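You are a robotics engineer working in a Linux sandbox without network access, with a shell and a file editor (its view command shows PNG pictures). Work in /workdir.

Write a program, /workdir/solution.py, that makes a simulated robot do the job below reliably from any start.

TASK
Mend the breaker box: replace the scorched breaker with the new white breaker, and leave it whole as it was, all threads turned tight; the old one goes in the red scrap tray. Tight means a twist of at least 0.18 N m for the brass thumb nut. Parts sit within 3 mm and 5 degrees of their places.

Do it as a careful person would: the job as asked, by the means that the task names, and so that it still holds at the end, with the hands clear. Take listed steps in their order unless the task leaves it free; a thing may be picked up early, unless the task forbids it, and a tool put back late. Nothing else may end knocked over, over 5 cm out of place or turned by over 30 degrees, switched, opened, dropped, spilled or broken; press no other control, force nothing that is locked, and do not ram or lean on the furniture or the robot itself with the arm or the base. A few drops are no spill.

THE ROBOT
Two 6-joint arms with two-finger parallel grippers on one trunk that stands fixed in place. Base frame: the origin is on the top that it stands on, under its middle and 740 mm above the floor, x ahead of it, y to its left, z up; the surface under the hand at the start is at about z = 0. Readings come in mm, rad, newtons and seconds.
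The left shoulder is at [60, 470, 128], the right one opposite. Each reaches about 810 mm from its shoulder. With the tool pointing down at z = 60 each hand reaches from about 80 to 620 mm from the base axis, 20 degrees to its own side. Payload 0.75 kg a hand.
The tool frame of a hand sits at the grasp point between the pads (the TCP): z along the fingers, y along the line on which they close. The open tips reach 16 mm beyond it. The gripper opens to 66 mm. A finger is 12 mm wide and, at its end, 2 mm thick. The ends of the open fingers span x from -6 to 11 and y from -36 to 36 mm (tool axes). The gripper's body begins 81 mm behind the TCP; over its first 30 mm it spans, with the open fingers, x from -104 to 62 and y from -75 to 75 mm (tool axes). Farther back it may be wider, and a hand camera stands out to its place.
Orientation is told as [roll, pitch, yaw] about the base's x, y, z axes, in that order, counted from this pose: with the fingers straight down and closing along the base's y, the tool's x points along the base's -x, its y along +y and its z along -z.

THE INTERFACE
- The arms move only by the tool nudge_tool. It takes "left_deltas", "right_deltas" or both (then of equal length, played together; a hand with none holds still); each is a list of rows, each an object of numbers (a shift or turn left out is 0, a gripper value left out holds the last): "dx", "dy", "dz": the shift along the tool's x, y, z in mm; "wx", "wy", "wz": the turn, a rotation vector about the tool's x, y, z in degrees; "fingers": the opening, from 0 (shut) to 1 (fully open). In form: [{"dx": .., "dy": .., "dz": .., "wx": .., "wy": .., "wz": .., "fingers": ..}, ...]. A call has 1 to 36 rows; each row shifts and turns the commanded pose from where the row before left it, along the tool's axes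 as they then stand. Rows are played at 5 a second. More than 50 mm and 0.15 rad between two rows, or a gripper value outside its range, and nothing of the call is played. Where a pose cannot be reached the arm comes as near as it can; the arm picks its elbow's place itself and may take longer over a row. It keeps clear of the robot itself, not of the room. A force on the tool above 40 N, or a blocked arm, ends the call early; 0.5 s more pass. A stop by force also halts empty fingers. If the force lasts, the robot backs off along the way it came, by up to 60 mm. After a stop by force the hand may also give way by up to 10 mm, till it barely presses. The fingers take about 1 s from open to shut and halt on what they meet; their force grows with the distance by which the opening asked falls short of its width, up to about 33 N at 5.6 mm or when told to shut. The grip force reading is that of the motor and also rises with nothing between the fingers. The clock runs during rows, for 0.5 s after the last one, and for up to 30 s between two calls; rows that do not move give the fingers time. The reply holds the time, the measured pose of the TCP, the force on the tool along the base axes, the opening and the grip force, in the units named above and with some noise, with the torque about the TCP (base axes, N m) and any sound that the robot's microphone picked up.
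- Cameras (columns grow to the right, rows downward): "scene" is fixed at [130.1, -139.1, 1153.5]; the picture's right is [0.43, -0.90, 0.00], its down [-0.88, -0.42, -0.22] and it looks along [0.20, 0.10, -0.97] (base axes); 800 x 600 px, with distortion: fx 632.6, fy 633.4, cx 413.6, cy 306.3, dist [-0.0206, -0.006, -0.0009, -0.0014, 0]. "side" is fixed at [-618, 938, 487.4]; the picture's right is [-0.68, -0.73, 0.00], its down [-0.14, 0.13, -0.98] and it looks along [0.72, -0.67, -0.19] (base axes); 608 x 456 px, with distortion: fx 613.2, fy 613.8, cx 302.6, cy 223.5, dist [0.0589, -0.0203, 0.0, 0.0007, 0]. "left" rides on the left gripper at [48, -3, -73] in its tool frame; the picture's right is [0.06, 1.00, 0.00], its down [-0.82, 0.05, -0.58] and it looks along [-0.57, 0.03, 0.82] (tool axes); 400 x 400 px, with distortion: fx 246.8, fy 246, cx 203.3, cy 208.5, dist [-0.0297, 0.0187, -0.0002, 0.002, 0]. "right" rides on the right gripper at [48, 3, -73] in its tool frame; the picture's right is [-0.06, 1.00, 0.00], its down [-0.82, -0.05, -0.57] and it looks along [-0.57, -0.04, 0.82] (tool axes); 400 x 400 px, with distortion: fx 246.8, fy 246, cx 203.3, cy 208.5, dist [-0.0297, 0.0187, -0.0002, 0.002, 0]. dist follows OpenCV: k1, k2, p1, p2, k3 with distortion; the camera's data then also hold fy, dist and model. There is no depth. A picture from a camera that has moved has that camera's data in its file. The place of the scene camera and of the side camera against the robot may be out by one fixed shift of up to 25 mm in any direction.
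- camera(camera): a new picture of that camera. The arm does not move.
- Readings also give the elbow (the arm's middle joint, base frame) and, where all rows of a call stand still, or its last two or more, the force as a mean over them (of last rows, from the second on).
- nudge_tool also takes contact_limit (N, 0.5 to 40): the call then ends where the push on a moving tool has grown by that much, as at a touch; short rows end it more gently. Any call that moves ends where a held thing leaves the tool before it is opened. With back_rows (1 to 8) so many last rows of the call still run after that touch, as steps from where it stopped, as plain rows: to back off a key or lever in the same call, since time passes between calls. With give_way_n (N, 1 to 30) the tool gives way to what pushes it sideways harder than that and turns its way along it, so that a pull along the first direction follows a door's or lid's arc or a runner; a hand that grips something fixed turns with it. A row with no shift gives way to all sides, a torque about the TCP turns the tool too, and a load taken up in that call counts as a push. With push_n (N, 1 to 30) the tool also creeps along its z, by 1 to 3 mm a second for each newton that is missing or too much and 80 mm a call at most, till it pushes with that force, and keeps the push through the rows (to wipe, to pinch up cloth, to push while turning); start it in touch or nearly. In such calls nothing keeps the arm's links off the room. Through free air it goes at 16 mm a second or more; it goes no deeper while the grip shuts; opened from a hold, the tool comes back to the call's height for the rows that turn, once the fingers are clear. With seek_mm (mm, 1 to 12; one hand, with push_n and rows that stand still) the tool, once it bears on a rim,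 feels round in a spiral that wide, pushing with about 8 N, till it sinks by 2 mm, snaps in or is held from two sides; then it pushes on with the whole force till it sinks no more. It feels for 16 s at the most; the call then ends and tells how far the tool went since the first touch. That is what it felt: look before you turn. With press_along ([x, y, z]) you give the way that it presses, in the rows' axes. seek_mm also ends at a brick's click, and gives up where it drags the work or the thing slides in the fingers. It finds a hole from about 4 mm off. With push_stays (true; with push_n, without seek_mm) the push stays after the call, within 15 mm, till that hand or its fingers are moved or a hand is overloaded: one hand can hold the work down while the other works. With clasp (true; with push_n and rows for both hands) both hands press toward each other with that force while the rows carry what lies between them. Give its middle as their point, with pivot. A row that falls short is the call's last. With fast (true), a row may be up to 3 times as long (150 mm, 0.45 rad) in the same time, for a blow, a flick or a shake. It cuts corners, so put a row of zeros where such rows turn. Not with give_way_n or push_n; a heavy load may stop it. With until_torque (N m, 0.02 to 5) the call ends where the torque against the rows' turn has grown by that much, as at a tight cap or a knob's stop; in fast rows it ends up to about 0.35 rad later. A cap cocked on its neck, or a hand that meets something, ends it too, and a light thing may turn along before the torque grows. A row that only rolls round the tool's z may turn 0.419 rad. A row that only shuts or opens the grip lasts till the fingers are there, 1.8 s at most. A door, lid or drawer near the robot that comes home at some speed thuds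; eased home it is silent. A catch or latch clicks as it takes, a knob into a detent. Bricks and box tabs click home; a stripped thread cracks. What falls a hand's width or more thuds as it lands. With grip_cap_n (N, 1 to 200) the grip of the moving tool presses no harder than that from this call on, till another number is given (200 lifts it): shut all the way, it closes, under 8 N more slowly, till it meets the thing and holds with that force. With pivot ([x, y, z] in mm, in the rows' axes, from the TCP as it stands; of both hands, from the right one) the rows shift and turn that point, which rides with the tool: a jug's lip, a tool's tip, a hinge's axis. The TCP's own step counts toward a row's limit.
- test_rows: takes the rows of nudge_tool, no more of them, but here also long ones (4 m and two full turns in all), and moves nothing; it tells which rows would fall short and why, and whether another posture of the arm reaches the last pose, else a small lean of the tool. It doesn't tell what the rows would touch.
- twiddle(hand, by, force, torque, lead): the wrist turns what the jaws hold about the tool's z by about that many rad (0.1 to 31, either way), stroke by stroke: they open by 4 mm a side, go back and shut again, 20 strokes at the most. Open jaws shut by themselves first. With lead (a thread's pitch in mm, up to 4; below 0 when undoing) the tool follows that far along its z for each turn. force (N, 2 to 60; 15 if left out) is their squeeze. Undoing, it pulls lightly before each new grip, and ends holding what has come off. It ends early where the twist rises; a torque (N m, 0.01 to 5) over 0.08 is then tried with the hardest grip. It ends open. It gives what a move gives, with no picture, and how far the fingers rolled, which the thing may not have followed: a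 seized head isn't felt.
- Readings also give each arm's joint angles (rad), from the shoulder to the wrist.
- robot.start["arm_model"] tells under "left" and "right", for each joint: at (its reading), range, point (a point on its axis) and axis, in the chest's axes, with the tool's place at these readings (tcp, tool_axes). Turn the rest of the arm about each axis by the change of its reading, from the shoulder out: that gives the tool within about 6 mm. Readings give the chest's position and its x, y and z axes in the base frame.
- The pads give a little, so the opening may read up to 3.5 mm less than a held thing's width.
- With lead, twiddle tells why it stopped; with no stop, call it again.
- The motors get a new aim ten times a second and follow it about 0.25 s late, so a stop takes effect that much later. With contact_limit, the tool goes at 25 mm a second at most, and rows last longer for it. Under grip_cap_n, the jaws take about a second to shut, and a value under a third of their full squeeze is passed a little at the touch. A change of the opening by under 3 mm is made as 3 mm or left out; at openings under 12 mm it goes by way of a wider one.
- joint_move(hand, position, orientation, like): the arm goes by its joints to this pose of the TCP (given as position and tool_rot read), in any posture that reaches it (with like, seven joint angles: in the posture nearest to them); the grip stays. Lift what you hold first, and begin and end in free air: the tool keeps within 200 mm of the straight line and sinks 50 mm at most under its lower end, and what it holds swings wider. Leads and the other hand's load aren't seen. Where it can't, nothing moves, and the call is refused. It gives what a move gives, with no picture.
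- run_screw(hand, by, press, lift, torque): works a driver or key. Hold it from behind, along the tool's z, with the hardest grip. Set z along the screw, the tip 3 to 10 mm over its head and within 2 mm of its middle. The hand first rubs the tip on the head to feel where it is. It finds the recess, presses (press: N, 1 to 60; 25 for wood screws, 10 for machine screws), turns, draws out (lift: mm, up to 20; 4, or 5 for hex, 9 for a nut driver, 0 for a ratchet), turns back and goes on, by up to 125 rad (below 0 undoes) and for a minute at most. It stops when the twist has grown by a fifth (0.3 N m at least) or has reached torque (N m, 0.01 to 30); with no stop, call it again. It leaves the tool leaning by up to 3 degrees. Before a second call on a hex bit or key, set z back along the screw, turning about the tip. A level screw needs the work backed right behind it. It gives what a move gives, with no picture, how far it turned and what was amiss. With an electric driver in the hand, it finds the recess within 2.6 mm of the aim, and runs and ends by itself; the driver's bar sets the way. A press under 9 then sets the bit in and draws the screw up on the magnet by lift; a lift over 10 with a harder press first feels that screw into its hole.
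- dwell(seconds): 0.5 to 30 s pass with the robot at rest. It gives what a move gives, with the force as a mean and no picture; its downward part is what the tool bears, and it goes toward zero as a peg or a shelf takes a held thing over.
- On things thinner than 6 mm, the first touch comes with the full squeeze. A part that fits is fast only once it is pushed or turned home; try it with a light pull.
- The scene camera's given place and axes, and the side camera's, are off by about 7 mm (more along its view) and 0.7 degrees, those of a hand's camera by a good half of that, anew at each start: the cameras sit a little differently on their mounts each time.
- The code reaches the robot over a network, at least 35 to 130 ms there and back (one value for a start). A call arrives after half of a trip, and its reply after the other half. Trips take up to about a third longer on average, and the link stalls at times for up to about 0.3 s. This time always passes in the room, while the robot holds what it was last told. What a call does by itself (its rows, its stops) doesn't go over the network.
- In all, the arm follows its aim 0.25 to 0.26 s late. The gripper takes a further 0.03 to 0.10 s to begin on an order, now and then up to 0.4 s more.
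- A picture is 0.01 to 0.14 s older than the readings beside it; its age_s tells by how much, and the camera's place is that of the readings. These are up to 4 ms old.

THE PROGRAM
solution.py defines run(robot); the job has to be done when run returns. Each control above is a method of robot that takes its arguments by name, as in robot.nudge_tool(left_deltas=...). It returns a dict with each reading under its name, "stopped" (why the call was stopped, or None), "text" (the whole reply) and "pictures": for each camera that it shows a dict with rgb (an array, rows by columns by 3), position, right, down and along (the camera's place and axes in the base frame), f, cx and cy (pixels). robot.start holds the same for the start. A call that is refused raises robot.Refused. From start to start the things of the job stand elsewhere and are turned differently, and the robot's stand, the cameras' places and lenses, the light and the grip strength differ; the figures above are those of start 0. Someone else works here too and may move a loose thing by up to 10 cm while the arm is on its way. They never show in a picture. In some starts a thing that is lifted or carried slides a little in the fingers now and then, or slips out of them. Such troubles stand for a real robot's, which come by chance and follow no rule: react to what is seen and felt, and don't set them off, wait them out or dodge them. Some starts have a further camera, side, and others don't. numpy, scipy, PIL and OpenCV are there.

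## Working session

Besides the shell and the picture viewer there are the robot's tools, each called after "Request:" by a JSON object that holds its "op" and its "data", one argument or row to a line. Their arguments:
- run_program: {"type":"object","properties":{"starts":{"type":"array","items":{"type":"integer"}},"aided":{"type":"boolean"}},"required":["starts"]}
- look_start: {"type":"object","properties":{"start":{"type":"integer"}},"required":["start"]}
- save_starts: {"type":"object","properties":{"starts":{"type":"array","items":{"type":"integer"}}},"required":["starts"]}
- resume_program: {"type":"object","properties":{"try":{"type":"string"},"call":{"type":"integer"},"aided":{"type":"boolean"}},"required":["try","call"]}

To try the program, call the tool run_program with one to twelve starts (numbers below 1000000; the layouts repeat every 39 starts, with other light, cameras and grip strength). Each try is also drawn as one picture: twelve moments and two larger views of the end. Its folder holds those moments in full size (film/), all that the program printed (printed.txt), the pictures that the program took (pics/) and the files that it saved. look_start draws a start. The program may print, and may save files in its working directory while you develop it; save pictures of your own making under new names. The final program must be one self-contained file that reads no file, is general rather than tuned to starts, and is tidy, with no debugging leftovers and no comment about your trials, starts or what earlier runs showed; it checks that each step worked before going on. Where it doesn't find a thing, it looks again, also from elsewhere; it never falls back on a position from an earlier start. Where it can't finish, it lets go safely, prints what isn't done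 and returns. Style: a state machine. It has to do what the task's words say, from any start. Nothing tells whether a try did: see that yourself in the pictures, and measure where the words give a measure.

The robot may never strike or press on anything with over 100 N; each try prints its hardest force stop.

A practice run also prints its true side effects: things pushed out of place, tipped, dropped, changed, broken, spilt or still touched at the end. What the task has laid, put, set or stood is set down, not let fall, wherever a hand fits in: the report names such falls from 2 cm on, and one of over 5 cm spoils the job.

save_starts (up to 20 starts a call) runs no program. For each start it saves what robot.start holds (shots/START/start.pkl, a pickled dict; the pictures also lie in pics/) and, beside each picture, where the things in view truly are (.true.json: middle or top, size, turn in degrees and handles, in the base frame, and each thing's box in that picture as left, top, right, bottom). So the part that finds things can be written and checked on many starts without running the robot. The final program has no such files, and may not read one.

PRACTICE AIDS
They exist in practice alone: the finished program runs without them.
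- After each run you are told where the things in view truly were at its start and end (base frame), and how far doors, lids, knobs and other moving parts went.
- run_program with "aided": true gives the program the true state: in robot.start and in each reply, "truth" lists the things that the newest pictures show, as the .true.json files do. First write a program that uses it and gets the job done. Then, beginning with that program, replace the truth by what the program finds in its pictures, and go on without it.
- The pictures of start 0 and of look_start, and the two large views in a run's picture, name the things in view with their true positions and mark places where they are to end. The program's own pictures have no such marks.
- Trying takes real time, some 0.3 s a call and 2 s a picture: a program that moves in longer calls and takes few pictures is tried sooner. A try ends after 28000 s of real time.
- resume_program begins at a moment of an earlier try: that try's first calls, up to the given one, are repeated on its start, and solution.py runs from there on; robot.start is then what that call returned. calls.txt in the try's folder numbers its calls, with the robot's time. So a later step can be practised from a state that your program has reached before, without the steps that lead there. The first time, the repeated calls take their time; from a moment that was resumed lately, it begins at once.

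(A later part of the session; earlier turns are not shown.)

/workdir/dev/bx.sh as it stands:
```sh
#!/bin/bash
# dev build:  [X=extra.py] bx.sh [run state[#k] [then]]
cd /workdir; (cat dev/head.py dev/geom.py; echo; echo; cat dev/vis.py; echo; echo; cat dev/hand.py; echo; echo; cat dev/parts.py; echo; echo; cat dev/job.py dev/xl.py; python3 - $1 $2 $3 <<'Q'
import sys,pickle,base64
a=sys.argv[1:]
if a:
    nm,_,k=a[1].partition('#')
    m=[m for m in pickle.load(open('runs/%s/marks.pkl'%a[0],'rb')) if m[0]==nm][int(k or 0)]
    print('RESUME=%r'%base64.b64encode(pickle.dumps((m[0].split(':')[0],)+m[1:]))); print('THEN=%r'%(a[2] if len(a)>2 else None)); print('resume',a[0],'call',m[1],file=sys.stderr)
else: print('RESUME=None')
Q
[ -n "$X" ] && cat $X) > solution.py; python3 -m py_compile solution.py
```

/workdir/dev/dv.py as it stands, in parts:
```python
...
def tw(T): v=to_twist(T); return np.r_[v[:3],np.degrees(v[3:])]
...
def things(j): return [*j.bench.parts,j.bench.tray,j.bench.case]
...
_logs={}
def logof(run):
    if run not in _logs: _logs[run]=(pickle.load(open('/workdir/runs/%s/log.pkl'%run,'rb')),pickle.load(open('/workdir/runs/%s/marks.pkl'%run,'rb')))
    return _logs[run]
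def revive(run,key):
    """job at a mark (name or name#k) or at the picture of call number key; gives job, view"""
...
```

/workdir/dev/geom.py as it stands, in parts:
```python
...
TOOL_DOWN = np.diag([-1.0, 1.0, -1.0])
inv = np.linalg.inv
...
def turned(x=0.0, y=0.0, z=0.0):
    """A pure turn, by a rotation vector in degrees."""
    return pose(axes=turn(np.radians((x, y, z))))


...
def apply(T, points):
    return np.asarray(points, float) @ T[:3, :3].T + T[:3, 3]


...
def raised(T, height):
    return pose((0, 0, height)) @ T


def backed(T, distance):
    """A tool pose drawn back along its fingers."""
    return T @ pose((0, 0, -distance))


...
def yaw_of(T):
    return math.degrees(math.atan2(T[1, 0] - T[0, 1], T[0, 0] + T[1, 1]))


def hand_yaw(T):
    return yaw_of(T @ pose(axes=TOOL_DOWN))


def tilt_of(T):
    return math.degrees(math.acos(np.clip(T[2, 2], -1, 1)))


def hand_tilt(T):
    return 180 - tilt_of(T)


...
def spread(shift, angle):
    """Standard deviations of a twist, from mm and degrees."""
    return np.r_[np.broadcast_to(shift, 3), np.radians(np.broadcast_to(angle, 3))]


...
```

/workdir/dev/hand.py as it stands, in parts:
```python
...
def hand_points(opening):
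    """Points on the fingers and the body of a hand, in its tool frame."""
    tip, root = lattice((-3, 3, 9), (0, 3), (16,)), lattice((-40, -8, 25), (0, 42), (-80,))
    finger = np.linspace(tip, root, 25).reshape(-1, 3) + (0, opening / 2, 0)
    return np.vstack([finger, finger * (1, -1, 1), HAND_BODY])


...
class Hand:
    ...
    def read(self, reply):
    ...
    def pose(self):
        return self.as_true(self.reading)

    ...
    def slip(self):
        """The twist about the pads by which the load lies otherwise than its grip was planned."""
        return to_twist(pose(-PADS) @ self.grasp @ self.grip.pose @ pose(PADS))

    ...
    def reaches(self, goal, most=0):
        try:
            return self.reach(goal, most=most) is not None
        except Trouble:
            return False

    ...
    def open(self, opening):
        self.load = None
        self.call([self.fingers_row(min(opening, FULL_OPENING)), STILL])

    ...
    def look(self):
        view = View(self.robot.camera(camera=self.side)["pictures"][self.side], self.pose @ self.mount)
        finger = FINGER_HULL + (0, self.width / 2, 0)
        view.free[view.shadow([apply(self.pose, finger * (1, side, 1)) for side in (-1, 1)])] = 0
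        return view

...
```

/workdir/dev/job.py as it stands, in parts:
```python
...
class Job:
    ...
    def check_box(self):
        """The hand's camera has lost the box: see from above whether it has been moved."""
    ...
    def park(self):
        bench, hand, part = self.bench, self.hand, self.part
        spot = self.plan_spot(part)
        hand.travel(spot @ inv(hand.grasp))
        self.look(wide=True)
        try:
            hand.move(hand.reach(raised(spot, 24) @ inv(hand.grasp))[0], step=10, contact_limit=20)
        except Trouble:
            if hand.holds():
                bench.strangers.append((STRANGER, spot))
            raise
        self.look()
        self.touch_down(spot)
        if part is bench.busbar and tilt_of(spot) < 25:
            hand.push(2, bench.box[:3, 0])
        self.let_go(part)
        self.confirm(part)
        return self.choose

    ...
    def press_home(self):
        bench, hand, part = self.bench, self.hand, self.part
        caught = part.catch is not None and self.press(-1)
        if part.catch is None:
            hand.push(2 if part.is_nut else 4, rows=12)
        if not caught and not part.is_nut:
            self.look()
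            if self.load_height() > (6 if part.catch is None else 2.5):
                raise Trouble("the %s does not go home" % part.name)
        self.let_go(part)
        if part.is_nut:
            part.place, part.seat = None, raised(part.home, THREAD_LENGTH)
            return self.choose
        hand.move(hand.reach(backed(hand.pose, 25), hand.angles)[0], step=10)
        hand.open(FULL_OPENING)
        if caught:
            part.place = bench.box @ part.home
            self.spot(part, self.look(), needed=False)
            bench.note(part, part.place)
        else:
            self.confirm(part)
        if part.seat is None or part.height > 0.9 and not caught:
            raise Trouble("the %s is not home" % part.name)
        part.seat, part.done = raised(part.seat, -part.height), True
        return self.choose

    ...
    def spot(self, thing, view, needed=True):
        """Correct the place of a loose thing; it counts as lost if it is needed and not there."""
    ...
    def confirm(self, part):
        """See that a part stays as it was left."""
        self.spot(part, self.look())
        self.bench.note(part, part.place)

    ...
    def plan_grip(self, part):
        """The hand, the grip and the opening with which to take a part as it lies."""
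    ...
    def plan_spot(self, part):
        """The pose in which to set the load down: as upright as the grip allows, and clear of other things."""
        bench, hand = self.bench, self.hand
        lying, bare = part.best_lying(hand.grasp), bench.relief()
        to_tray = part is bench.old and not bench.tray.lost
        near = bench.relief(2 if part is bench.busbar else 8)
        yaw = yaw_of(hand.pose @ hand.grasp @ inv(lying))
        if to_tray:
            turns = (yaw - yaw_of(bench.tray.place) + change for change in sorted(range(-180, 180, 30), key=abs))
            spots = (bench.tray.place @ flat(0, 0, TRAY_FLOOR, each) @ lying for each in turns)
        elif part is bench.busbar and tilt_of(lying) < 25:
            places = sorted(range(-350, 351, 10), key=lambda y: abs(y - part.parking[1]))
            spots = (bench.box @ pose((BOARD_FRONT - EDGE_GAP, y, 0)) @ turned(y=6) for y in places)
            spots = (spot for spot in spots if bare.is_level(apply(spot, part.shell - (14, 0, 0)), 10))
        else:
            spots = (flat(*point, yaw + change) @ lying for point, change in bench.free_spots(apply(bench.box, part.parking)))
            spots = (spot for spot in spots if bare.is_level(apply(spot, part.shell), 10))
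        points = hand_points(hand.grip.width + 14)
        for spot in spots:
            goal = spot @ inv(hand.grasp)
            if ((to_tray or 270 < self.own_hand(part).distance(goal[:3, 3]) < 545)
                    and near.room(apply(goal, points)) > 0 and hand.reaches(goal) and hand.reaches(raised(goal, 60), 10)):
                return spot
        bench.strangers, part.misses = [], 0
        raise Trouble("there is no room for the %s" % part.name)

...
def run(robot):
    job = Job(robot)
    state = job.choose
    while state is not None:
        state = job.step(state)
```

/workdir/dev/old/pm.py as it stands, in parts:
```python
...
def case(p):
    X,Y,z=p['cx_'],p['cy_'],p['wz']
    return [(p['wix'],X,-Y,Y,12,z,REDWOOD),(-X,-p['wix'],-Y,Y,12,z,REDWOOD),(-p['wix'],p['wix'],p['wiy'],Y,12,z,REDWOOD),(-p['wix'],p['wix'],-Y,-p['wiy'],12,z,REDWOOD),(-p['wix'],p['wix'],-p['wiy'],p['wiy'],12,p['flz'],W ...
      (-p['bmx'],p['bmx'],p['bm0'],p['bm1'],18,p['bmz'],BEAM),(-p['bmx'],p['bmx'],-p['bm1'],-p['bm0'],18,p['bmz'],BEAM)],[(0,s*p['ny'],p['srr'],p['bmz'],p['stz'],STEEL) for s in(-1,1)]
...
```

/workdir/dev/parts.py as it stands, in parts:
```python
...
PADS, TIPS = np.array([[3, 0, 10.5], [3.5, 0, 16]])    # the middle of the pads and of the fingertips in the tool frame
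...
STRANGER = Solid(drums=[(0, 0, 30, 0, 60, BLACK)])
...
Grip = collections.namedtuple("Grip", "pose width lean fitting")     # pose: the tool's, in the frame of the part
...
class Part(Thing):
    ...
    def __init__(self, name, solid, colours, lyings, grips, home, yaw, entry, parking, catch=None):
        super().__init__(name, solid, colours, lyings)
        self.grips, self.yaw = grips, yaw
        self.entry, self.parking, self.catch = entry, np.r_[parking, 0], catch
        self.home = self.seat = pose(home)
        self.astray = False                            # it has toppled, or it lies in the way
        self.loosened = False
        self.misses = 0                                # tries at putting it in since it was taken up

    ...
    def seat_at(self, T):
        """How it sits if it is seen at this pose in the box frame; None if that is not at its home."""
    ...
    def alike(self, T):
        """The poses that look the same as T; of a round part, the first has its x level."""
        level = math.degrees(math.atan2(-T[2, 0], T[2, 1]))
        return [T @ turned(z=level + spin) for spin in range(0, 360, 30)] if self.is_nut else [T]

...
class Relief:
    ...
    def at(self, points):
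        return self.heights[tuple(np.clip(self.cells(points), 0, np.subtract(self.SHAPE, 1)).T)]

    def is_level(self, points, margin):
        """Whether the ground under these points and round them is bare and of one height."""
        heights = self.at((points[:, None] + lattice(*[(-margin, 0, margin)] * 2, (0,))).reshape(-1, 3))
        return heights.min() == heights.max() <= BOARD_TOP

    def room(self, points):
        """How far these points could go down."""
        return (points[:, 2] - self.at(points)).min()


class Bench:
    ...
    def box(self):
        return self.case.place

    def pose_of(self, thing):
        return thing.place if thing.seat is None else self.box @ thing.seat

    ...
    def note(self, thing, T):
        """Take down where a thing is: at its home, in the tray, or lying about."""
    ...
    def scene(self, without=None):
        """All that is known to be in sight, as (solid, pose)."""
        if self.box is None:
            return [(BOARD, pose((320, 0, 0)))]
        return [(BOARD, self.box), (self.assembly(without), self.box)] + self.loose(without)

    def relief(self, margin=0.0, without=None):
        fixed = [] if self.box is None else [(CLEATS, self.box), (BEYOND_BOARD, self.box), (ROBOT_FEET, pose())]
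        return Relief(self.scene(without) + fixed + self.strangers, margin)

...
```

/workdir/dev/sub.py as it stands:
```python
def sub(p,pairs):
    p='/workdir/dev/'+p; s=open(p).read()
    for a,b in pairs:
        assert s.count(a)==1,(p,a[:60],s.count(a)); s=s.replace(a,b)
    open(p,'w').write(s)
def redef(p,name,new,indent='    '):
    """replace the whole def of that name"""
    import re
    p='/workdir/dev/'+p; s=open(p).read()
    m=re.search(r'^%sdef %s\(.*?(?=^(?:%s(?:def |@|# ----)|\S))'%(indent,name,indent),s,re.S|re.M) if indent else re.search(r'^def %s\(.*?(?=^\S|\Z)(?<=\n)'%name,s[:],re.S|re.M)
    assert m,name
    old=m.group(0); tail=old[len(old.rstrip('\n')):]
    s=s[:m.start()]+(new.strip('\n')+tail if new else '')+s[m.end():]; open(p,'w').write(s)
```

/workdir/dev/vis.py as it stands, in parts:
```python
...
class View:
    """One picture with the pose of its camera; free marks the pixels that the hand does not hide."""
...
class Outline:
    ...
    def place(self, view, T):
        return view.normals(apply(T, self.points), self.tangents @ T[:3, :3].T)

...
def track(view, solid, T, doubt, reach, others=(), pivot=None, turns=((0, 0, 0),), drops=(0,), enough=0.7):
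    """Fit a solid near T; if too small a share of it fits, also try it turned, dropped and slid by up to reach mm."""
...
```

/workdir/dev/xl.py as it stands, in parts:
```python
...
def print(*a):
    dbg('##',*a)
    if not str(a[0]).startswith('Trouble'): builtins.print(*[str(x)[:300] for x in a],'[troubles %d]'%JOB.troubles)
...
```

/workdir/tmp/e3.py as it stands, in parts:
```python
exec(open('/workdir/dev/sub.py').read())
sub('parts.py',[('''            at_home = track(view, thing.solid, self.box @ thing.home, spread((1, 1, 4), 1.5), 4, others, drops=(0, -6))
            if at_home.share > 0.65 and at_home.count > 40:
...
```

```bash
cd /workdir; cat > tmp/q1.py <<'E'
import os; os.environ['OMP_NUM_THREADS']='1'; os.environ['OPENBLAS_NUM_THREADS']='1'
exec(open('/workdir/dev/dv.py').read())
import multiprocessing as mp
def one(run):
    log,marks=logof(run); out=[]
    for nm in ('take:busbar','take:scorched'):
        m=[m for m in marks if m[0]==nm]
        if not m: continue
        idx=[i for i in range(m[0][1],m[0][1]+25) if 'snap' in log[i]][:2]
        for i in idx:
            j,v=revive(run,i); p=j.part; v=j.look(wide=True); home=j.bench.box@p.home
            f=track(v,p.solid,home,spread((0.5,0.5,3),0.3),5,j.bench.scene(p),enough=0.6)
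            g=track(v,p.solid,raised(home,-4),spread((0.5,0.5,3),0.3),5,j.bench.scene(p),drops=(0,-4),enough=0.6)
            p.place,p.seat=home,None; j.spot(p,v,needed=False)
            out.append('%s %.1f(%.2f) %.1f(%.2f) %s'%(nm[5],(inv(home)@f.pose)[2,3],f.share,(inv(home)@g.pose)[2,3],g.share,'ok' if p.seat_at(inv(j.bench.box)@p.place) is not None else tw(inv(home)@p.place)))
    _logs.clear(); return run[9:]+'  '+' | '.join(out)
print('\n'.join(mp.Pool(2).map(one,sys.argv[1:],1)))
E
python3 tmp/q1.py $(ls runs | grep '^02[12]')
```

```text
10  b 0.0(0.00) -4.0(0.00) ok | b 0.4(0.91) 0.2(0.91) ok | s 0.0(0.00) -4.0(0.00) ok | s -0.5(0.79) -0.8(0.81) ok
11  b 0.0(0.00) -4.0(0.00) ok | b 0.1(0.94) -0.1(0.94) ok | s 0.0(0.00) -4.0(0.00) ok | s 0.3(0.80) -0.5(0.71) ok
12  b 0.0(0.00) -4.0(0.00) ok | b 0.6(0.85) 0.2(0.83) ok | s 0.0(0.00) -4.0(0.00) ok | s -0.7(0.84) -0.5(0.71) ok
13  b 0.0(0.00) -4.0(0.00) ok | b 0.3(0.93) 0.2(0.95) ok | s 0.0(0.00) -4.0(0.00) ok | s -0.7(0.86) -0.5(0.76) ok
14  b 0.0(0.00) -4.0(0.00) ok | b 0.3(0.92) -0.1(0.92) ok | s 0.0(0.00) -4.0(0.00) ok | s 1.1(0.67) -0.7(0.63) ok
15  b 0.0(0.00) -4.0(0.00) ok | b 0.3(0.90) 0.3(0.97) ok | s 0.0(0.00) -4.0(0.00) ok | s 0.8(0.73) -0.6(0.68) ok
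16  b 0.0(0.00) -4.0(0.00) ok | b 0.4(0.91) 0.1(0.91) ok | s 0.0(0.00) -4.0(0.00) ok | s -0.4(0.68) -0.8(0.78) ok
33  b 0.0(0.00) -4.0(0.00) ok | b 0.2(0.91) -0.1(0.89) ok | s 0.0(0.00) -4.0(0.00) ok | s -0.2(0.81) -0.4(0.81) ok
35  b 0.0(0.00) -4.0(0.00) ok | b 0.2(0.97) 0.0(0.97) ok | s 0.0(0.00) -4.0(0.00) ok | s -0.5(0.80) -0.7(0.83) ok
38  b 0.0(0.00) -4.0(0.00) ok | b 0.4(0.91) 0.1(0.89) ok | s 0.0(0.00) -4.0(0.00) ok | s -0.4(0.79) -0.2(0.70) ok
8  b 0.0(0.00) -4.0(0.00) ok | b 0.1(0.90) -0.2(0.88) ok | s 0.0(0.00) -4.0(0.00) ok | s 0.7(0.80) -0.1(0.76) ok
9  b 0.0(0.00) -4.0(0.00) ok | b 0.6(0.98) 0.4(1.00) ok | s 0.0(0.00) -4.0(0.00) ok | s -0.6(0.70) -0.5(0.71) ok
11  b 0.0(0.00) -4.0(0.00) ok | b 0.1(0.90) -0.2(0.90) ok | s 0.0(0.00) -4.0(0.00) ok | s -0.5(0.84) -0.6(0.78) ok
12  b 0.0(0.00) -4.0(0.00) ok | b 0.5(0.85) 0.1(0.81) ok | s 0.0(0.00) -4.0(0.00) ok | s -0.6(0.82) -0.8(0.83) ok
17  b 0.0(0.00) -4.0(0.00) ok | b 0.5(0.91) 0.3(1.00) ok | s 0.0(0.00) -4.0(0.00) ok | s -0.8(0.77) -0.5(0.72) ok
18  b 0.0(0.00) -4.0(0.00) ok | b 0.4(0.85) 0.1(0.85) ok | s 0.0(0.00) -4.0(0.00) ok | s -0.2(0.74) -0.6(0.71) ok
19  b 0.0(0.00) -4.0(0.00) ok | b 0.0(0.96) -0.2(0.96) ok | s 0.0(0.00) -4.0(0.00) ok | s -0.3(0.83) -0.6(0.84) ok
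2  b 0.0(0.00) -4.0(0.00) ok | b 0.2(0.87) -0.1(0.87) ok | s 0.0(0.00) -4.0(0.00) ok | s -0.5(0.79) -0.7(0.79) ok
20  b 0.0(0.00) -4.0(0.00) ok | b 0.4(1.00) 0.3(1.00) ok | s 0.0(0.00) -4.0(0.00) ok | s -0.4(0.75) -0.6(0.71) ok
21  b 0.0(0.00) -4.0(0.00) ok | b 0.5(0.90) 0.3(0.86) ok | s 0.0(0.00) -4.0(0.00) ok | s -0.8(0.83) -0.4(0.72) ok
22  b -0.4(0.06) -4.4(0.07) ok | b 0.3(0.92) 0.2(0.92) ok | s 0.0(0.00) -4.0(0.00) ok | s -0.4(0.77) -0.5(0.72) ok
23  b 6.5(0.65) -3.9(0.36) ok | b 0.0(0.85) -0.3(0.84) ok | s -1.2(0.00) -4.0(0.00) ok | s 0.3(0.79) -0.4(0.76) ok
38  b 0.0(0.00) -4.0(0.00) ok | b 0.3(0.96) 0.1(0.96) ok | s 0.0(0.00) -4.0(0.00) ok | s -0.5(0.82) -0.4(0.72) ok
9  b 0.0(0.00) -4.0(0.00) ok | b 0.6(1.00) 0.4(1.00) ok | s 0.0(0.00) -4.0(0.00) ok | s -0.5(0.76) -0.6(0.72) ok
```

```bash
cd /workdir; python3 - <<'E'
exec(open('dev/sub.py').read())
sub('job.py',[
("""        if caught:
            part.place = bench.box @ part.home
            self.spot(part, self.look(), needed=False)
            bench.note(part, part.place)
        else:
            self.confirm(part)
        if part.seat is None or part.height > 0.9 and not caught:
""","""        if caught:
            part.place = bench.box @ part.home
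        self.confirm(part)
        if part.seat is None or part.height > (2.0 if caught else 1.0):
"""),
("bench.strangers.append((STRANGER, spot))","bench.strangers.append((STRANGER, pose(spot[:3, 3])))"),
])
E
cat tmp/k1.py; python3 tmp/k1.py cover 022_start9 022_start2 022_start20 022_start22 022_start18 022_start19 | cut -c1-260
```

```text
exec(open('/workdir/dev/dv.py').read())
import re
for run in sys.argv[2:]:
    log,marks=logof(run)
    for a,b in zip(marks,marks[1:]):
        if not a[0].startswith('insert') or not any(a[0].endswith(x) for x in sys.argv[1].split(',')): continue
        th,hs,d,side,part=pickle.loads(b[2]); h=hs[side]
        if h['load'] is None: continue
        cams=[i for i in range(a[1],b[1]) if 'snap' in log[i]]
        if len(cams)<5: continue
        home={p.name:p.home for p in Bench().parts}[part]; out=[]
        for i in range(cams[4]-1,b[1]+1):
            l=log[i]
            if l['name']!='nudge_tool': out.append('|'); continue
            R=rd(l['rep'],side); T=pose(R[:3,3]+h['shift'],h['tilt']@R[:3,:3]); o=(inv(th['breaker box']['place']@home)@T@h['grasp'])[:3,3]
            out.append(('S' if 'seek_mm' in l['kw'] else '')+'%.1f,%.1f@%.0f'%tuple(o)+('!' if l['rep'][side+'_contact_force'][2]>8 else ''))
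        print(run[9:],part[:5],' '.join(out[:15]).replace('0.','.'))
    _logs.clear()
9 cover 1.0,2.6@31 | .0,1.1@29 1.0,.8@29 -.2,-2.4@29 .6,-1.0@29 | .7,.6@28 -.1,-1.7@28 .3,.6@28 .2,.5@28 .1,.5@25 .7,.5@24 .0,.5@20 .5,.6@19
9 cover 1.7,-1.3@27 | 1.0,.5@26 -.5,-1.1@26 -1.2,-2.3@27 -1.7,-1.0@28 -.2,1.0@28 1.1,.7@29 -.2,-1.3@29 -.6,-1.2@29 -.3,-.1@29 .1,.6@30 .2,.7@27 -.1,-1.1@24 .1,.1@21
9 cover 1.9,1.0@26 | 2.3,-1.3@25 -.3,.2@25 -.8,-.3@27 -.5,-.0@28 -1.2,.7@22 .2,-.1@21 .6,.6@21 .5,.8@20! S-.9,6.0@14! -2.4,2.2@11! -2.5,2.1@11! 8.4,-7.1@34
9 cover -1.1,.6@29 | -.5,.4@29 .4,-.2@30 .5,-.2@30 -1.0,.5@30 -.1,-.1@31 .7,.0@31 .5,.6@31 -2.1,-1.5@22 -.5,-1.0@18 -.2,-.8@15 -.3,-1.2@6 -.2,-1.5@3!
2 cover -.9,.2@31 | .6,-.9@31 .6,-.2@29 .6,-.1@29 .3,-.0@29 | -1.1,.7@25 .6,1.9@21 1.0,2.4@20 1.0,2.4@19! S.2,.6@3
2 cover -.4,-.5@30 | .3,-.3@30 -.8,.3@29 .1,.7@30 .7,-.6@29 .2,-1.0@28 -.2,-.2@28 .2,1.5@26 .1,.3@23 .2,-.1@20 -.1,-.6@16 -.0,.3@13 -.0,.3@13 .4,.5@9
2 cover .3,-.5@29 | .8,-.6@28 -1.1,.7@28 1.3,-.3@28 -.4,.3@28 1.2,-.5@28 -.3,.2@28 -.4,.0@20 .6,.3@16 .2,.2@16 .4,.4@11 .1,-.2@2
20 cover .6,-.4@35 | 2.6,3.4@33 2.2,3.6@30 .8,.3@26 .0,-.5@28 | -2.1,.0@27 -1.1,1.5@27 -.7,1.1@27 .8,-.1@28 .4,.2@28 -.1,.4@24 .8,1.9@24 1.2,2.3@23
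20 cover -.2,-.1@29 | 1.5,1.4@29 .4,2.9@26 1.0,2.0@25 1.0,2.0@25 .8,1.3@24 1.5,2.3@23 1.4,1.9@22 2.0,2.0@22 1.7,1.6@22 2.3,2.9@21! 2.3,3.0@21 2.2,2.9@21 1.8,2.7@20
20 cover .5,.0@28 | -.5,.0@29 .5,2.1@28 1.1,1.0@28 .4,2.9@27 1.5,1.4@26 1.3,1.8@25 1.6,.9@24 .2,1.1@24 .6,2.2@24 1.2,2.7@22 -.7,-1.5@22 1.4,.4@22 1.1,.6@22
20 cover .2,.0@28 | .1,-1.9@19 -.0,-1.9@17 -.6,-1.5@16! S-.9,-1.5@9 -.8,-1.3@4
22 cover .6,.5@32 | 1.4,1.1@31 .9,.4@29 .9,.3@29 .9,.3@29 .9,.2@29 | -1.0,1.1@28 -1.2,1.1@28 -.6,.6@27 -.6,.6@27 .1,.2@27 -.8,.1@22 -.1,.9@21
22 cover 1.0,-.5@36 | .1,.3@32 1.0,-.1@26 .3,-2.4@27 .9,-1.1@30 .5,.7@30 .5,-2.2@30 .6,-.1@32 .6,.2@29 | 3.4,2.4@36 .3,.3@30 .3,.4@30 -.8,1.8@28
22 cover .4,-.6@29 | -.5,-.3@28 -.6,-.3@28 -.8,-.3@28 .4,-1.2@28 -.6,1.4@28 .6,.7@28 .8,.3@28 .4,.2@28 .8,1.6@27 .4,1.0@26 .3,.2@24 .1,.7@22 .1,.8@22
18 cover 1.8,-.6@36 | .3,.5@29 1.6,-.8@29 .8,-.2@28 | -1.7,-2.1@27 .1,-.6@28 .3,.7@28 .2,.6@28 .0,-.3@28 .0,-.4@28 -.5,-1.4@28 -.1,-.0@28 .8,1.4@29
19 cover .1,.3@30 | .2,-.2@30 .3,-.2@30 .4,-.2@30 .2,-.9@30 2.2,1.1@28 .8,.8@27 .7,1.0@27 1.7,-.4@26 1.6,-.7@25 .2,.1@24 | -.4,-1.2@23 -.6,-1.4@28
```

```bash
cd /workdir; dev/bx.sh && cat > tmp/smoke.py <<'E'
exec(open('/workdir/dev/dv.py').read())
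# offline smoke test of the planners
for run,key in (('022_start17','take:right#3'),('022_start17','take:right#4'),('022_start18','take:right#1'),('022_start18','take:busbar#1'),('022_start18','take:cover#1'),('022_start18','take:new'),('022_start22','take:left#2'),('022_start18','take:busbar')):
    try:
        j,_=revive(run,key); t0=time.time(); p=j.part
        if p.place is not None: print('place',p.place[:3,3],tilt_of(p.place))
        h,g,o=j.plan_grip(p); T=j.bench.pose_of(p)@g.pose
        print(run,key,h.side,g.lean,g.fitting,o,'tilt %.0f yaw %.0f cl %.2f'%(hand_tilt(T),hand_yaw(T),T[2,1]),'%.1fs'%(time.time()-t0))
        h.grip,h.grasp,h.load=g,inv(g.pose),p; j.hand=h; p.seat=p.place=None; S=j.plan_spot(p); print('   spot',S[:3,3],tilt_of(S),hand_tilt(S@g.pose), h.slip())
    except Trouble as t: print(run,key,t)
j,_=revive('022_start18','take:cover#1'); log,marks=logof('022_start18')
i=[i for i,l in enumerate(log) if l['name']=='camera' and l['kw']['camera']=='scene'][0]
j,_=revive('022_start18','search:new'); b=j.bench.box.copy(); j.bench.case.place=pose((60,-70,0))@b@turned(z=12)
def ov():
    v=View(log[i]['rep']['pictures']['scene']); v.camera=j.scene_fix@v.camera; return v
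j.overview=ov; t0=time.time(); j.check_box(); print(tw(inv(b)@j.bench.box),time.time()-t0)
E
python3 tmp/smoke.py
```

```text
place [ 314.1 -205.8   12.6] 44.704564332019416
022_start17 take:right#3 the right thumb nut cannot be gripped as it lies
place [ 314.2 -206.1   12.5] 44.53454637647635
022_start17 take:right#4 the right thumb nut cannot be gripped as it lies
place [ 309.7 -191.9   13. ] 0.08532630967832601
022_start18 take:right#1 right 0 True 38.5 tilt 0 yaw 97 cl 0.00 3.0s
   spot [ 310.  -190.    12.1] 0.0 0.0 [0. 0. 0. 0. 0. 0.]
place [179.8  -1.6   1. ] 12.595830530985959
022_start18 take:busbar#1 right -8 True 53.0 tilt 5 yaw -0 cl -0.00 0.3s
   spot [177.6  -2.    0. ] 6.000000000000147 2.000000000000483 [ 0.  0.  0.  0. -0.  0.]
place [  99.6 -188.9   -0.2] 1.1615509712149894
022_start18 take:cover#1 right 0 True 23.0 tilt 1 yaw 89 cl -0.00 0.0s
   spot [  70. -190.    0.] 0.0 0.0 [0. 0. 0. 0. 0. 0.]
place [ 440.5 -188.5   14.5] 1.3459911185829598
022_start18 take:new right 0 True 58.5 tilt 1 yaw 107 cl -0.02 0.5s
   spot [ 310. -260.   12.] 0.0 0.0 [0. 0. 0. 0. 0. 0.]
place [316.  100.6   8.3] 40.54197773828028
022_start22 take:left#2 left -40 False 38.5 tilt 1 yaw -6 cl 0.00 1.4s
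   spot [320.  100.   12.1] 8.537736462515939e-07 40.0 [-0. -0. -0.  0. -0. -0.]
022_start18 take:busbar right 0 True 53.0 tilt 0 yaw -1 cl 0.00 0.0s
   spot [177.6  -2.    0. ] 6.000000000000147 6.000000000000142 [0. 0. 0. 0. 0. 0.]
[0.1 0.  0.  0.  0.  0. ] 0.8738164901733398
```

```bash
cd /workdir; cat > tmp/smoke2.py <<'E'
exec(open('/workdir/dev/dv.py').read())
for run,key in (('022_start17','take:right#3'),('022_start18','take:busbar#1')):
    j,_=revive(run,key); part=j.part; bench=j.bench; print(bench.box[:3,3], [(t.name,t.place[:3,3]) for t in things(j) if t.place is not None])
    bare, close, wide = (bench.relief(margin, part) for margin in (0, 2, 8))
    sunk = np.clip(bare.at(apply(part.place, [part.middle]))[0] - apply(part.place, part.corners)[:, 2].min(), 0, 12); print('sunk',sunk,'mid',apply(part.place, [part.middle]))
    n=0
    for place, grip in itertools.product(part.alike(raised(part.place, sunk))[::6], part.grips):
        goal=place@grip.pose; hand=j.hands['right']
        if hand_tilt(goal)>17: continue
        print(grip.lean,grip.fitting,'tilt %.0f yaw %.0f'%(hand_tilt(goal),hand_yaw(goal)),np.array([min(r.room(apply(backed(goal, back), hand_points(grip.width+s))) for back in (0, 15, 30, 45)) for s,r in ((14,wide),(14,close),(7,close))]),hand.reaches(goal,6),hand.reaches(backed(goal,60),16),goal[:3,3])
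E
python3 tmp/smoke2.py | head -70
```

```text
[317.4 -50.9   0. ] [('left thumb nut', array([320.5,  99.4,  12.1])), ('right thumb nut', array([ 314.1, -205.8,   12.6])), ('scorched breaker', array([ 370.9, -296.5,   15.3])), ('scrap tray', array([ 375.2, -297.4,   12. ])), ('breaker box', array([317.4, -50.9,   0. ]))]
sunk 3.9601316096021932 mid [[ 319.6 -205.1   18.3]]
28 False tilt 17 yaw -173 [-31.6 -31.6 -31.6] True True [ 319.4 -205.1   32.8]
32 False tilt 13 yaw -173 [-31.3 -31.3 -31.3] True True [ 318.7 -205.2   32.8]
36 False tilt 9 yaw -173 [-31. -31. -31.] True True [ 317.9 -205.3   32.7]
40 False tilt 5 yaw -173 [-30.6 -30.6 -30.6] True True [ 317.2 -205.4   32.6]
44 False tilt 1 yaw -173 [-30.2 -30.2 -30.2] True True [ 316.5 -205.5   32.4]
48 False tilt 3 yaw -173 [-30.5 -30.1 -30.1] True True [ 315.7 -205.6   32.2]
52 False tilt 7 yaw -173 [-30.9 -30.1 -30.1] True True [ 315.  -205.7   31.9]
56 False tilt 11 yaw -173 [-31.2 -31.2 -30. ] True True [ 314.3 -205.7   31.6]
60 False tilt 15 yaw -173 [-31.5 -31.5 -29.9] True True [ 313.7 -205.8   31.2]
28 False tilt 17 yaw -173 [-28.8 -28.8 -28.8] True True [ 322.2 -204.7   35.6]
32 False tilt 13 yaw -173 [-28.5 -28.5 -28.5] True True [ 321.5 -204.8   35.6]
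36 False tilt 9 yaw -173 [-28.1 -28.1 -28.1] True True [ 320.7 -204.9   35.5]
40 False tilt 5 yaw -173 [-27.8 -27.8 -27.8] True True [ 320.  -205.    35.4]
44 False tilt 1 yaw -173 [-27.4 -27.4 -27.4] True True [ 319.2 -205.1   35.2]
48 False tilt 3 yaw -173 [-27.6 -27.6 -27.3] True True [ 318.5 -205.2   35. ]
52 False tilt 7 yaw -173 [-28. -28. -28.] True True [ 317.8 -205.3   34.7]
56 False tilt 11 yaw -173 [-28.4 -28.4 -28.4] True True [ 317.1 -205.4   34.4]
60 False tilt 15 yaw -173 [-28.7 -28.7 -28.7] True True [ 316.5 -205.5   34. ]
-60 False tilt 15 yaw 7 [-31.5 -31.5 -29.9] True True [ 319.4 -205.1   32.8]
-56 False tilt 11 yaw 7 [-31.2 -31.2 -30. ] True True [ 320.2 -205.    32.7]
-52 False tilt 7 yaw 7 [-30.9 -30.1 -30.1] True True [ 320.9 -204.9   32.7]
-48 False tilt 3 yaw 7 [-30.5 -30.1 -30.1] True True [ 321.7 -204.8   32.5]
-44 False tilt 1 yaw 7 [-30.2 -30.2 -30.2] True True [ 322.4 -204.7   32.3]
-40 False tilt 5 yaw 7 [-30.6 -30.6 -30.6] True True [ 323.1 -204.6   32.1]
-36 False tilt 9 yaw 7 [-31. -31. -31.] True True [ 323.8 -204.5   31.8]
-32 False tilt 13 yaw 7 [-31.3 -31.3 -31.3] True True [ 324.5 -204.4   31.4]
-28 False tilt 17 yaw 7 [-31.6 -31.6 -31.6] True True [ 325.1 -204.3   31.1]
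-60 False tilt 15 yaw 7 [-28.7 -28.7 -28.7] True True [ 322.2 -204.7   35.6]
-56 False tilt 11 yaw 7 [-28.4 -28.4 -28.4] True True [ 323.  -204.6   35.6]
-52 False tilt 7 yaw 7 [-28. -28. -28.] True True [ 323.7 -204.5   35.5]
-48 False tilt 3 yaw 7 [-27.6 -27.6 -27.3] True True [ 324.5 -204.4   35.4]
-44 False tilt 1 yaw 7 [-27.4 -27.4 -27.4] True True [ 325.2 -204.3   35.2]
-40 False tilt 5 yaw 7 [-27.8 -27.8 -27.8] True True [ 325.9 -204.2   34.9]
-36 False tilt 9 yaw 7 [-28.1 -28.1 -28.1] True True [ 326.6 -204.2   34.6]
-32 False tilt 13 yaw 7 [-28.5 -28.5 -28.5] True True [ 327.3 -204.1   34.3]
-28 False tilt 17 yaw 7 [-28.8 -28.8 -28.8] True True [ 327.9 -204.    33.9]
[314.1 -43.7   0. ] [('left thumb nut', array([320.6, 110.1,  12.8])), ('right thumb nut', array([ 309.7, -191.9,   13. ])), ('cover', array([  99.6, -188.9,   -0.2])), ('busbar', array([179.8,  -1.6,   1. ])), ('scorched breaker', array([ 422.9, -363.8,   16.2])), ('scrap tray', array([ 422.4, -363.6,   12. ])), ('breaker box', array([314.1, -43.7,   0. ]))]
sunk 0.0 mid [[183.2  -1.6  14.2]]
-28 False tilt 15 yaw -0 [3.9 5.5 5.5] True True [187.8  -1.6  33.7]
-24 False tilt 11 yaw -0 [4.2 5.4 5.4] True True [188.6  -1.6  33.7]
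-20 False tilt 7 yaw -0 [4.6 5.3 5.3] True True [189.3  -1.6  33.6]
-16 False tilt 3 yaw -0 [4.9 5.3 5.3] True True [190.1  -1.6  33.5]
-12 True tilt 1 yaw -0 [5.2 5.2 5.2] True True [190.8  -1.6  33.3]
-8 True tilt 5 yaw -0 [4.8 4.8 4.8] True True [191.5  -1.6  33. ]
-4 True tilt 9 yaw -0 [-2.2 -2.2 -2.2] True True [192.2  -1.6  32.7]
0 True tilt 13 yaw -0 [-10.7 -10.7 -10.7] True True [192.9  -1.6  32.4]
4 True tilt 17 yaw -0 [-19.4 -15.1 -15.1] True True [193.6  -1.6  32. ]
-4 False tilt 17 yaw 180 [3.8 3.8 3.8] True True [187.8  -1.6  33.7]
0 False tilt 13 yaw 180 [4.1 4.1 4.1] True True [187.1  -1.6  33.7]
4 False tilt 9 yaw 180 [4.5 4.5 4.5] True True [186.3  -1.5  33.6]
8 False tilt 5 yaw 180 [4.8 4.8 4.8] True True [185.6  -1.5  33.5]
12 False tilt 1 yaw 180 [5.2 5.2 5.2] True True [184.8  -1.5  33.3]
16 False tilt 3 yaw 180 [4.9 5.3 5.3] True True [184.1  -1.5  33.1]
20 False tilt 7 yaw 180 [4.6 5.3 5.3] True True [183.4  -1.5  32.8]
24 False tilt 11 yaw 180 [4.2 5.4 5.4] True True [182.7  -1.5  32.5]
28 False tilt 15 yaw 180 [3.9 5.5 5.5] True True [182.   -1.5  32.1]
```

```bash
cd /workdir; cat > tmp/b1.py <<'E'
exec(open('/workdir/dev/dv.py').read())
for run in sys.argv[1:]:
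    log,marks=logof(run); out=[]
    for k,m in enumerate(marks):
        if m[0]=='lift:busbar':
            th,hs,d,side,part=pickle.loads(m[2]); b=th['busbar']
            if b['place'] is None: continue
            tr=lambda i0,i1:[x for l in log[i0:i1] for x in l['rep'].get('truth',[]) if x['name']=='orange busbar']
            t0=tr(marks[k-1][1],m[1]); t1=tr(m[1],marks[k+1][1]+1)
            h2=pickle.loads(marks[k+2][2])[1][side]; g=Grip(*hs[side]['grip'])
            H=pose(hs[side]['reading'][:3,3]+hs[side]['shift'],hs[side]['tilt']@hs[side]['reading'][:3,:3])
            sl=tw(pose(-PADS)@h2['grasp']@g.pose@pose(PADS))
            out.append('seen %.0f true %s hand %.0f lean %d -> true %s slip %s'%(tw(b['place'])[4],[x['tilt'] for x in t0][-2:],tw(H@pose(axes=TOOL_DOWN))[4],g.lean,[x['tilt'] for x in t1][-1:],sl[[0,2,4]]))
    print(run[1:3],run[9:],' | '.join(out)); _logs.clear()
E
python3 tmp/b1.py $(ls runs | grep '^02[12]')
```

```text
21 10 seen 10 true [9, 9] hand 2 lean -8 -> true [9] slip [ 0.6  0.1 -1.3]
21 11 seen 18 true [16, 16] hand 6 lean -12 -> true [17] slip [ 0.2 -1.1  0.2]
21 12 seen 9 true [7, 7] hand 2 lean -8 -> true [8] slip [-0.2 -1.1 -1.1] | seen 7 true [5, 5] hand -1 lean -8 -> true [5] slip [ 0.5 -3.1 -1.7] | seen 22 true [20, 20] hand 14 lean -8 -> true [21] slip [ 1.  -1.3 -0.3] | seen 9 true [7, 7] hand 1 lean -8 -> true [7] slip [ 1.1  3.4 -3.9]
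21 13 seen 10 true [7, 7] hand 1 lean -8 -> true [8] slip [ 1.5  0.2 -2.2]
21 14 seen 9 true [6, 6] hand 1 lean -8 -> true [7] slip [ 2.8 -1.9 -2.4]
21 15 seen 9 true [6, 6] hand 2 lean -8 -> true [7] slip [-0.  -0.  -3.1]
21 16 seen 7 true [5, 5] hand -1 lean -8 -> true [5] slip [ 0.9 -3.6 -3.5]
21 33 seen 14 true [12, 12] hand 6 lean -8 -> true [12] slip [ 0.4 -1.7 -2. ]
21 35 seen 11 true [9, 9] hand 3 lean -8 -> true [9] slip [ 0.8 -0.9 -1.8]
21 38 seen 33 true [31, 31] hand -3 lean -36 -> true [31] slip [ 0.1 -0.2  0.8] | seen 26 true [24, 24] hand 1 lean -24 -> true [26] slip [0.9 0.8 2.1] | seen 14 true [12, 12] hand 7 lean -8 -> true [13] slip [ 2.2 -6.   3. ]
21 8 seen 8 true [10, 10] hand 0 lean -8 -> true [10] slip [ 0.2  1.2 -0. ]
21 9 seen 9 true [7, 7] hand 1 lean -8 -> true [7] slip [ 1.8  1.9 -6.7]
22 11 seen 7 true [5, 5] hand -0 lean -8 -> true [5] slip [ 2.1 -3.2  0.5]
22 12 seen 14 true [18, 18] hand 6 lean -8 -> true [20] slip [-3.2  6.8  0.9]
22 17 seen 9 true [7, 7] hand 1 lean -8 -> true [7] slip [ 1.3 -1.5 -2.8]
22 18 seen 13 true [11, 11] hand 5 lean -8 -> true [12] slip [ 1.6 -2.3 -1.7]
22 19 seen 8 true [6, 6] hand -0 lean -8 -> true [7] slip [ 0.4 -2.4 -0.9]
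22 2 seen 11 true [9, 9] hand 3 lean -8 -> true [10] slip [ 0.4  0.8 -1. ]
22 20 seen 8 true [9, 9] hand 0 lean -8 -> true [22] slip [-2.2  2.7 13.8]
22 21 seen 9 true [7, 7] hand 1 lean -8 -> true [8] slip [ 0.9 -0.1 -5.1]
22 22 seen 21 true [28, 28] hand 1 lean -20 -> true [30] slip [-0.5  2.8 10.2] | seen 7 true [4, 4] hand -1 lean -8 -> true [4] slip [ 1.   2.1 -4.4]
22 23 seen 4 true [2, 3] hand -4 lean -8 -> true [3] slip [ 0.7 -2.1  0.2]
22 38 seen 12 true [10, 10] hand 4 lean -8 -> true [10] slip [ 1.4 -1.6 -1.9]
22 9 seen 7 true [3, 3] hand -2 lean -8 -> true [4] slip [ 1.8  0.7 -3.1]
```

```bash
cd /workdir; python3 - <<'E'
exec(open('dev/sub.py').read())
sub('job.py',[
("""            spots = (spot for spot in spots if bare.is_level(apply(spot, part.shell), 10))
""","""            spots = (spot for spot in spots if all(bare.is_level(apply(spot, part.shell), margin) for margin in part.margins))
"""),
])
sub('parts.py',[
("""        self.home = self.seat = pose(home)
""","""        self.margins = (10, 25, 40) if self.is_nut else (10,)     # of bare ground round its parking place
        self.home = self.seat = pose(home)
"""),
])
E
cat > tmp/smoke3.py <<'E'
exec(open('/workdir/dev/dv.py').read())
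for run in sys.argv[1:]:
    o=[]
    for key in ('park:left','park:right','park:cover','park:busbar'):
        j,_=revive(run,key); t0=time.time(); S=j.plan_spot(j.part); o.append('%s %.0f %.1fs'%(S[:2,3].round(),yaw_of(S),time.time()-t0))
    print(run,j.bench.box[:2,3].round(),j.bench.tray.place[:2,3].round(),*o); _logs.clear()
E
python3 tmp/smoke3.py 022_start17 022_start18 021_start33 022_start9 022_start2 022_start21
```

```text
022_start17 [317. -51.] [ 374. -301.] [320. 120.] -1 0.0s [ 250. -220.] 0 0.1s [ 100. -200.] 0 0.0s [180. -11.] 0 0.0s
022_start18 [314. -44.] [ 427. -367.] [320. 130.] -1 0.0s [ 310. -210.] -1 0.0s [ 100. -190.] -1 0.0s [178.  -2.] -1 0.0s
021_start33 [318. -90.] [ 395. -307.] [130.  60.] 0 0.6s [ 450. -170.] 1 0.1s [ 100. -200.] 0 0.1s [180. -21.] 0 0.0s
022_start9 [317. -39.] [ 426. -366.] [320. 130.] 1 0.0s [ 440. -200.] 1 0.1s [ 100. -190.] 0 0.0s [180.   0.] 0 0.0s
022_start2 [316. -44.] [ 429. -363.] [320. 130.] 0 0.0s [ 280. -210.] -0 0.0s [ 100. -190.] -0 0.0s [179.  -4.] -0 0.0s
022_start21 [316. -46.] [ 428. -364.] [320. 120.] -1 0.0s [ 310. -220.] -1 0.0s [ 100. -190.] -1 0.0s [179.  -4.] -1 0.0s
```

```bash
cd /workdir; sed -i 's/self.margins = (10, 25, 40)/self.margins = (10, 20, 32)/' dev/parts.py; python3 tmp/smoke3.py 022_start17 022_start18 021_start33 022_start9 022_start2 022_start21; dev/bx.sh
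```

```text
022_start17 [317. -51.] [ 374. -301.] [320. 110.] -1 0.0s [ 270. -210.] 0 0.0s [ 100. -200.] 0 0.0s [180. -11.] 0 0.0s
022_start18 [314. -44.] [ 427. -367.] [320. 120.] -1 0.0s [ 310. -200.] -1 0.0s [ 100. -190.] -1 0.0s [178.  -2.] -1 0.0s
021_start33 [318. -90.] [ 395. -307.] [140.  60.] 0 0.5s [ 270. -300.] 1 0.0s [ 100. -200.] 0 0.1s [180. -21.] 0 0.0s
022_start9 [317. -39.] [ 426. -366.] [320. 120.] 1 0.0s [ 250. -200.] 1 0.1s [ 100. -190.] 0 0.0s [180.   0.] 0 0.0s
022_start2 [316. -44.] [ 429. -363.] [320. 120.] 0 0.0s [ 280. -200.] -0 0.0s [ 100. -190.] -0 0.0s [179.  -4.] -0 0.0s
022_start21 [316. -46.] [ 428. -364.] [320. 120.] -1 0.0s [ 310. -210.] -1 0.0s [ 100. -190.] -1 0.0s [179.  -4.] -1 0.0s
```

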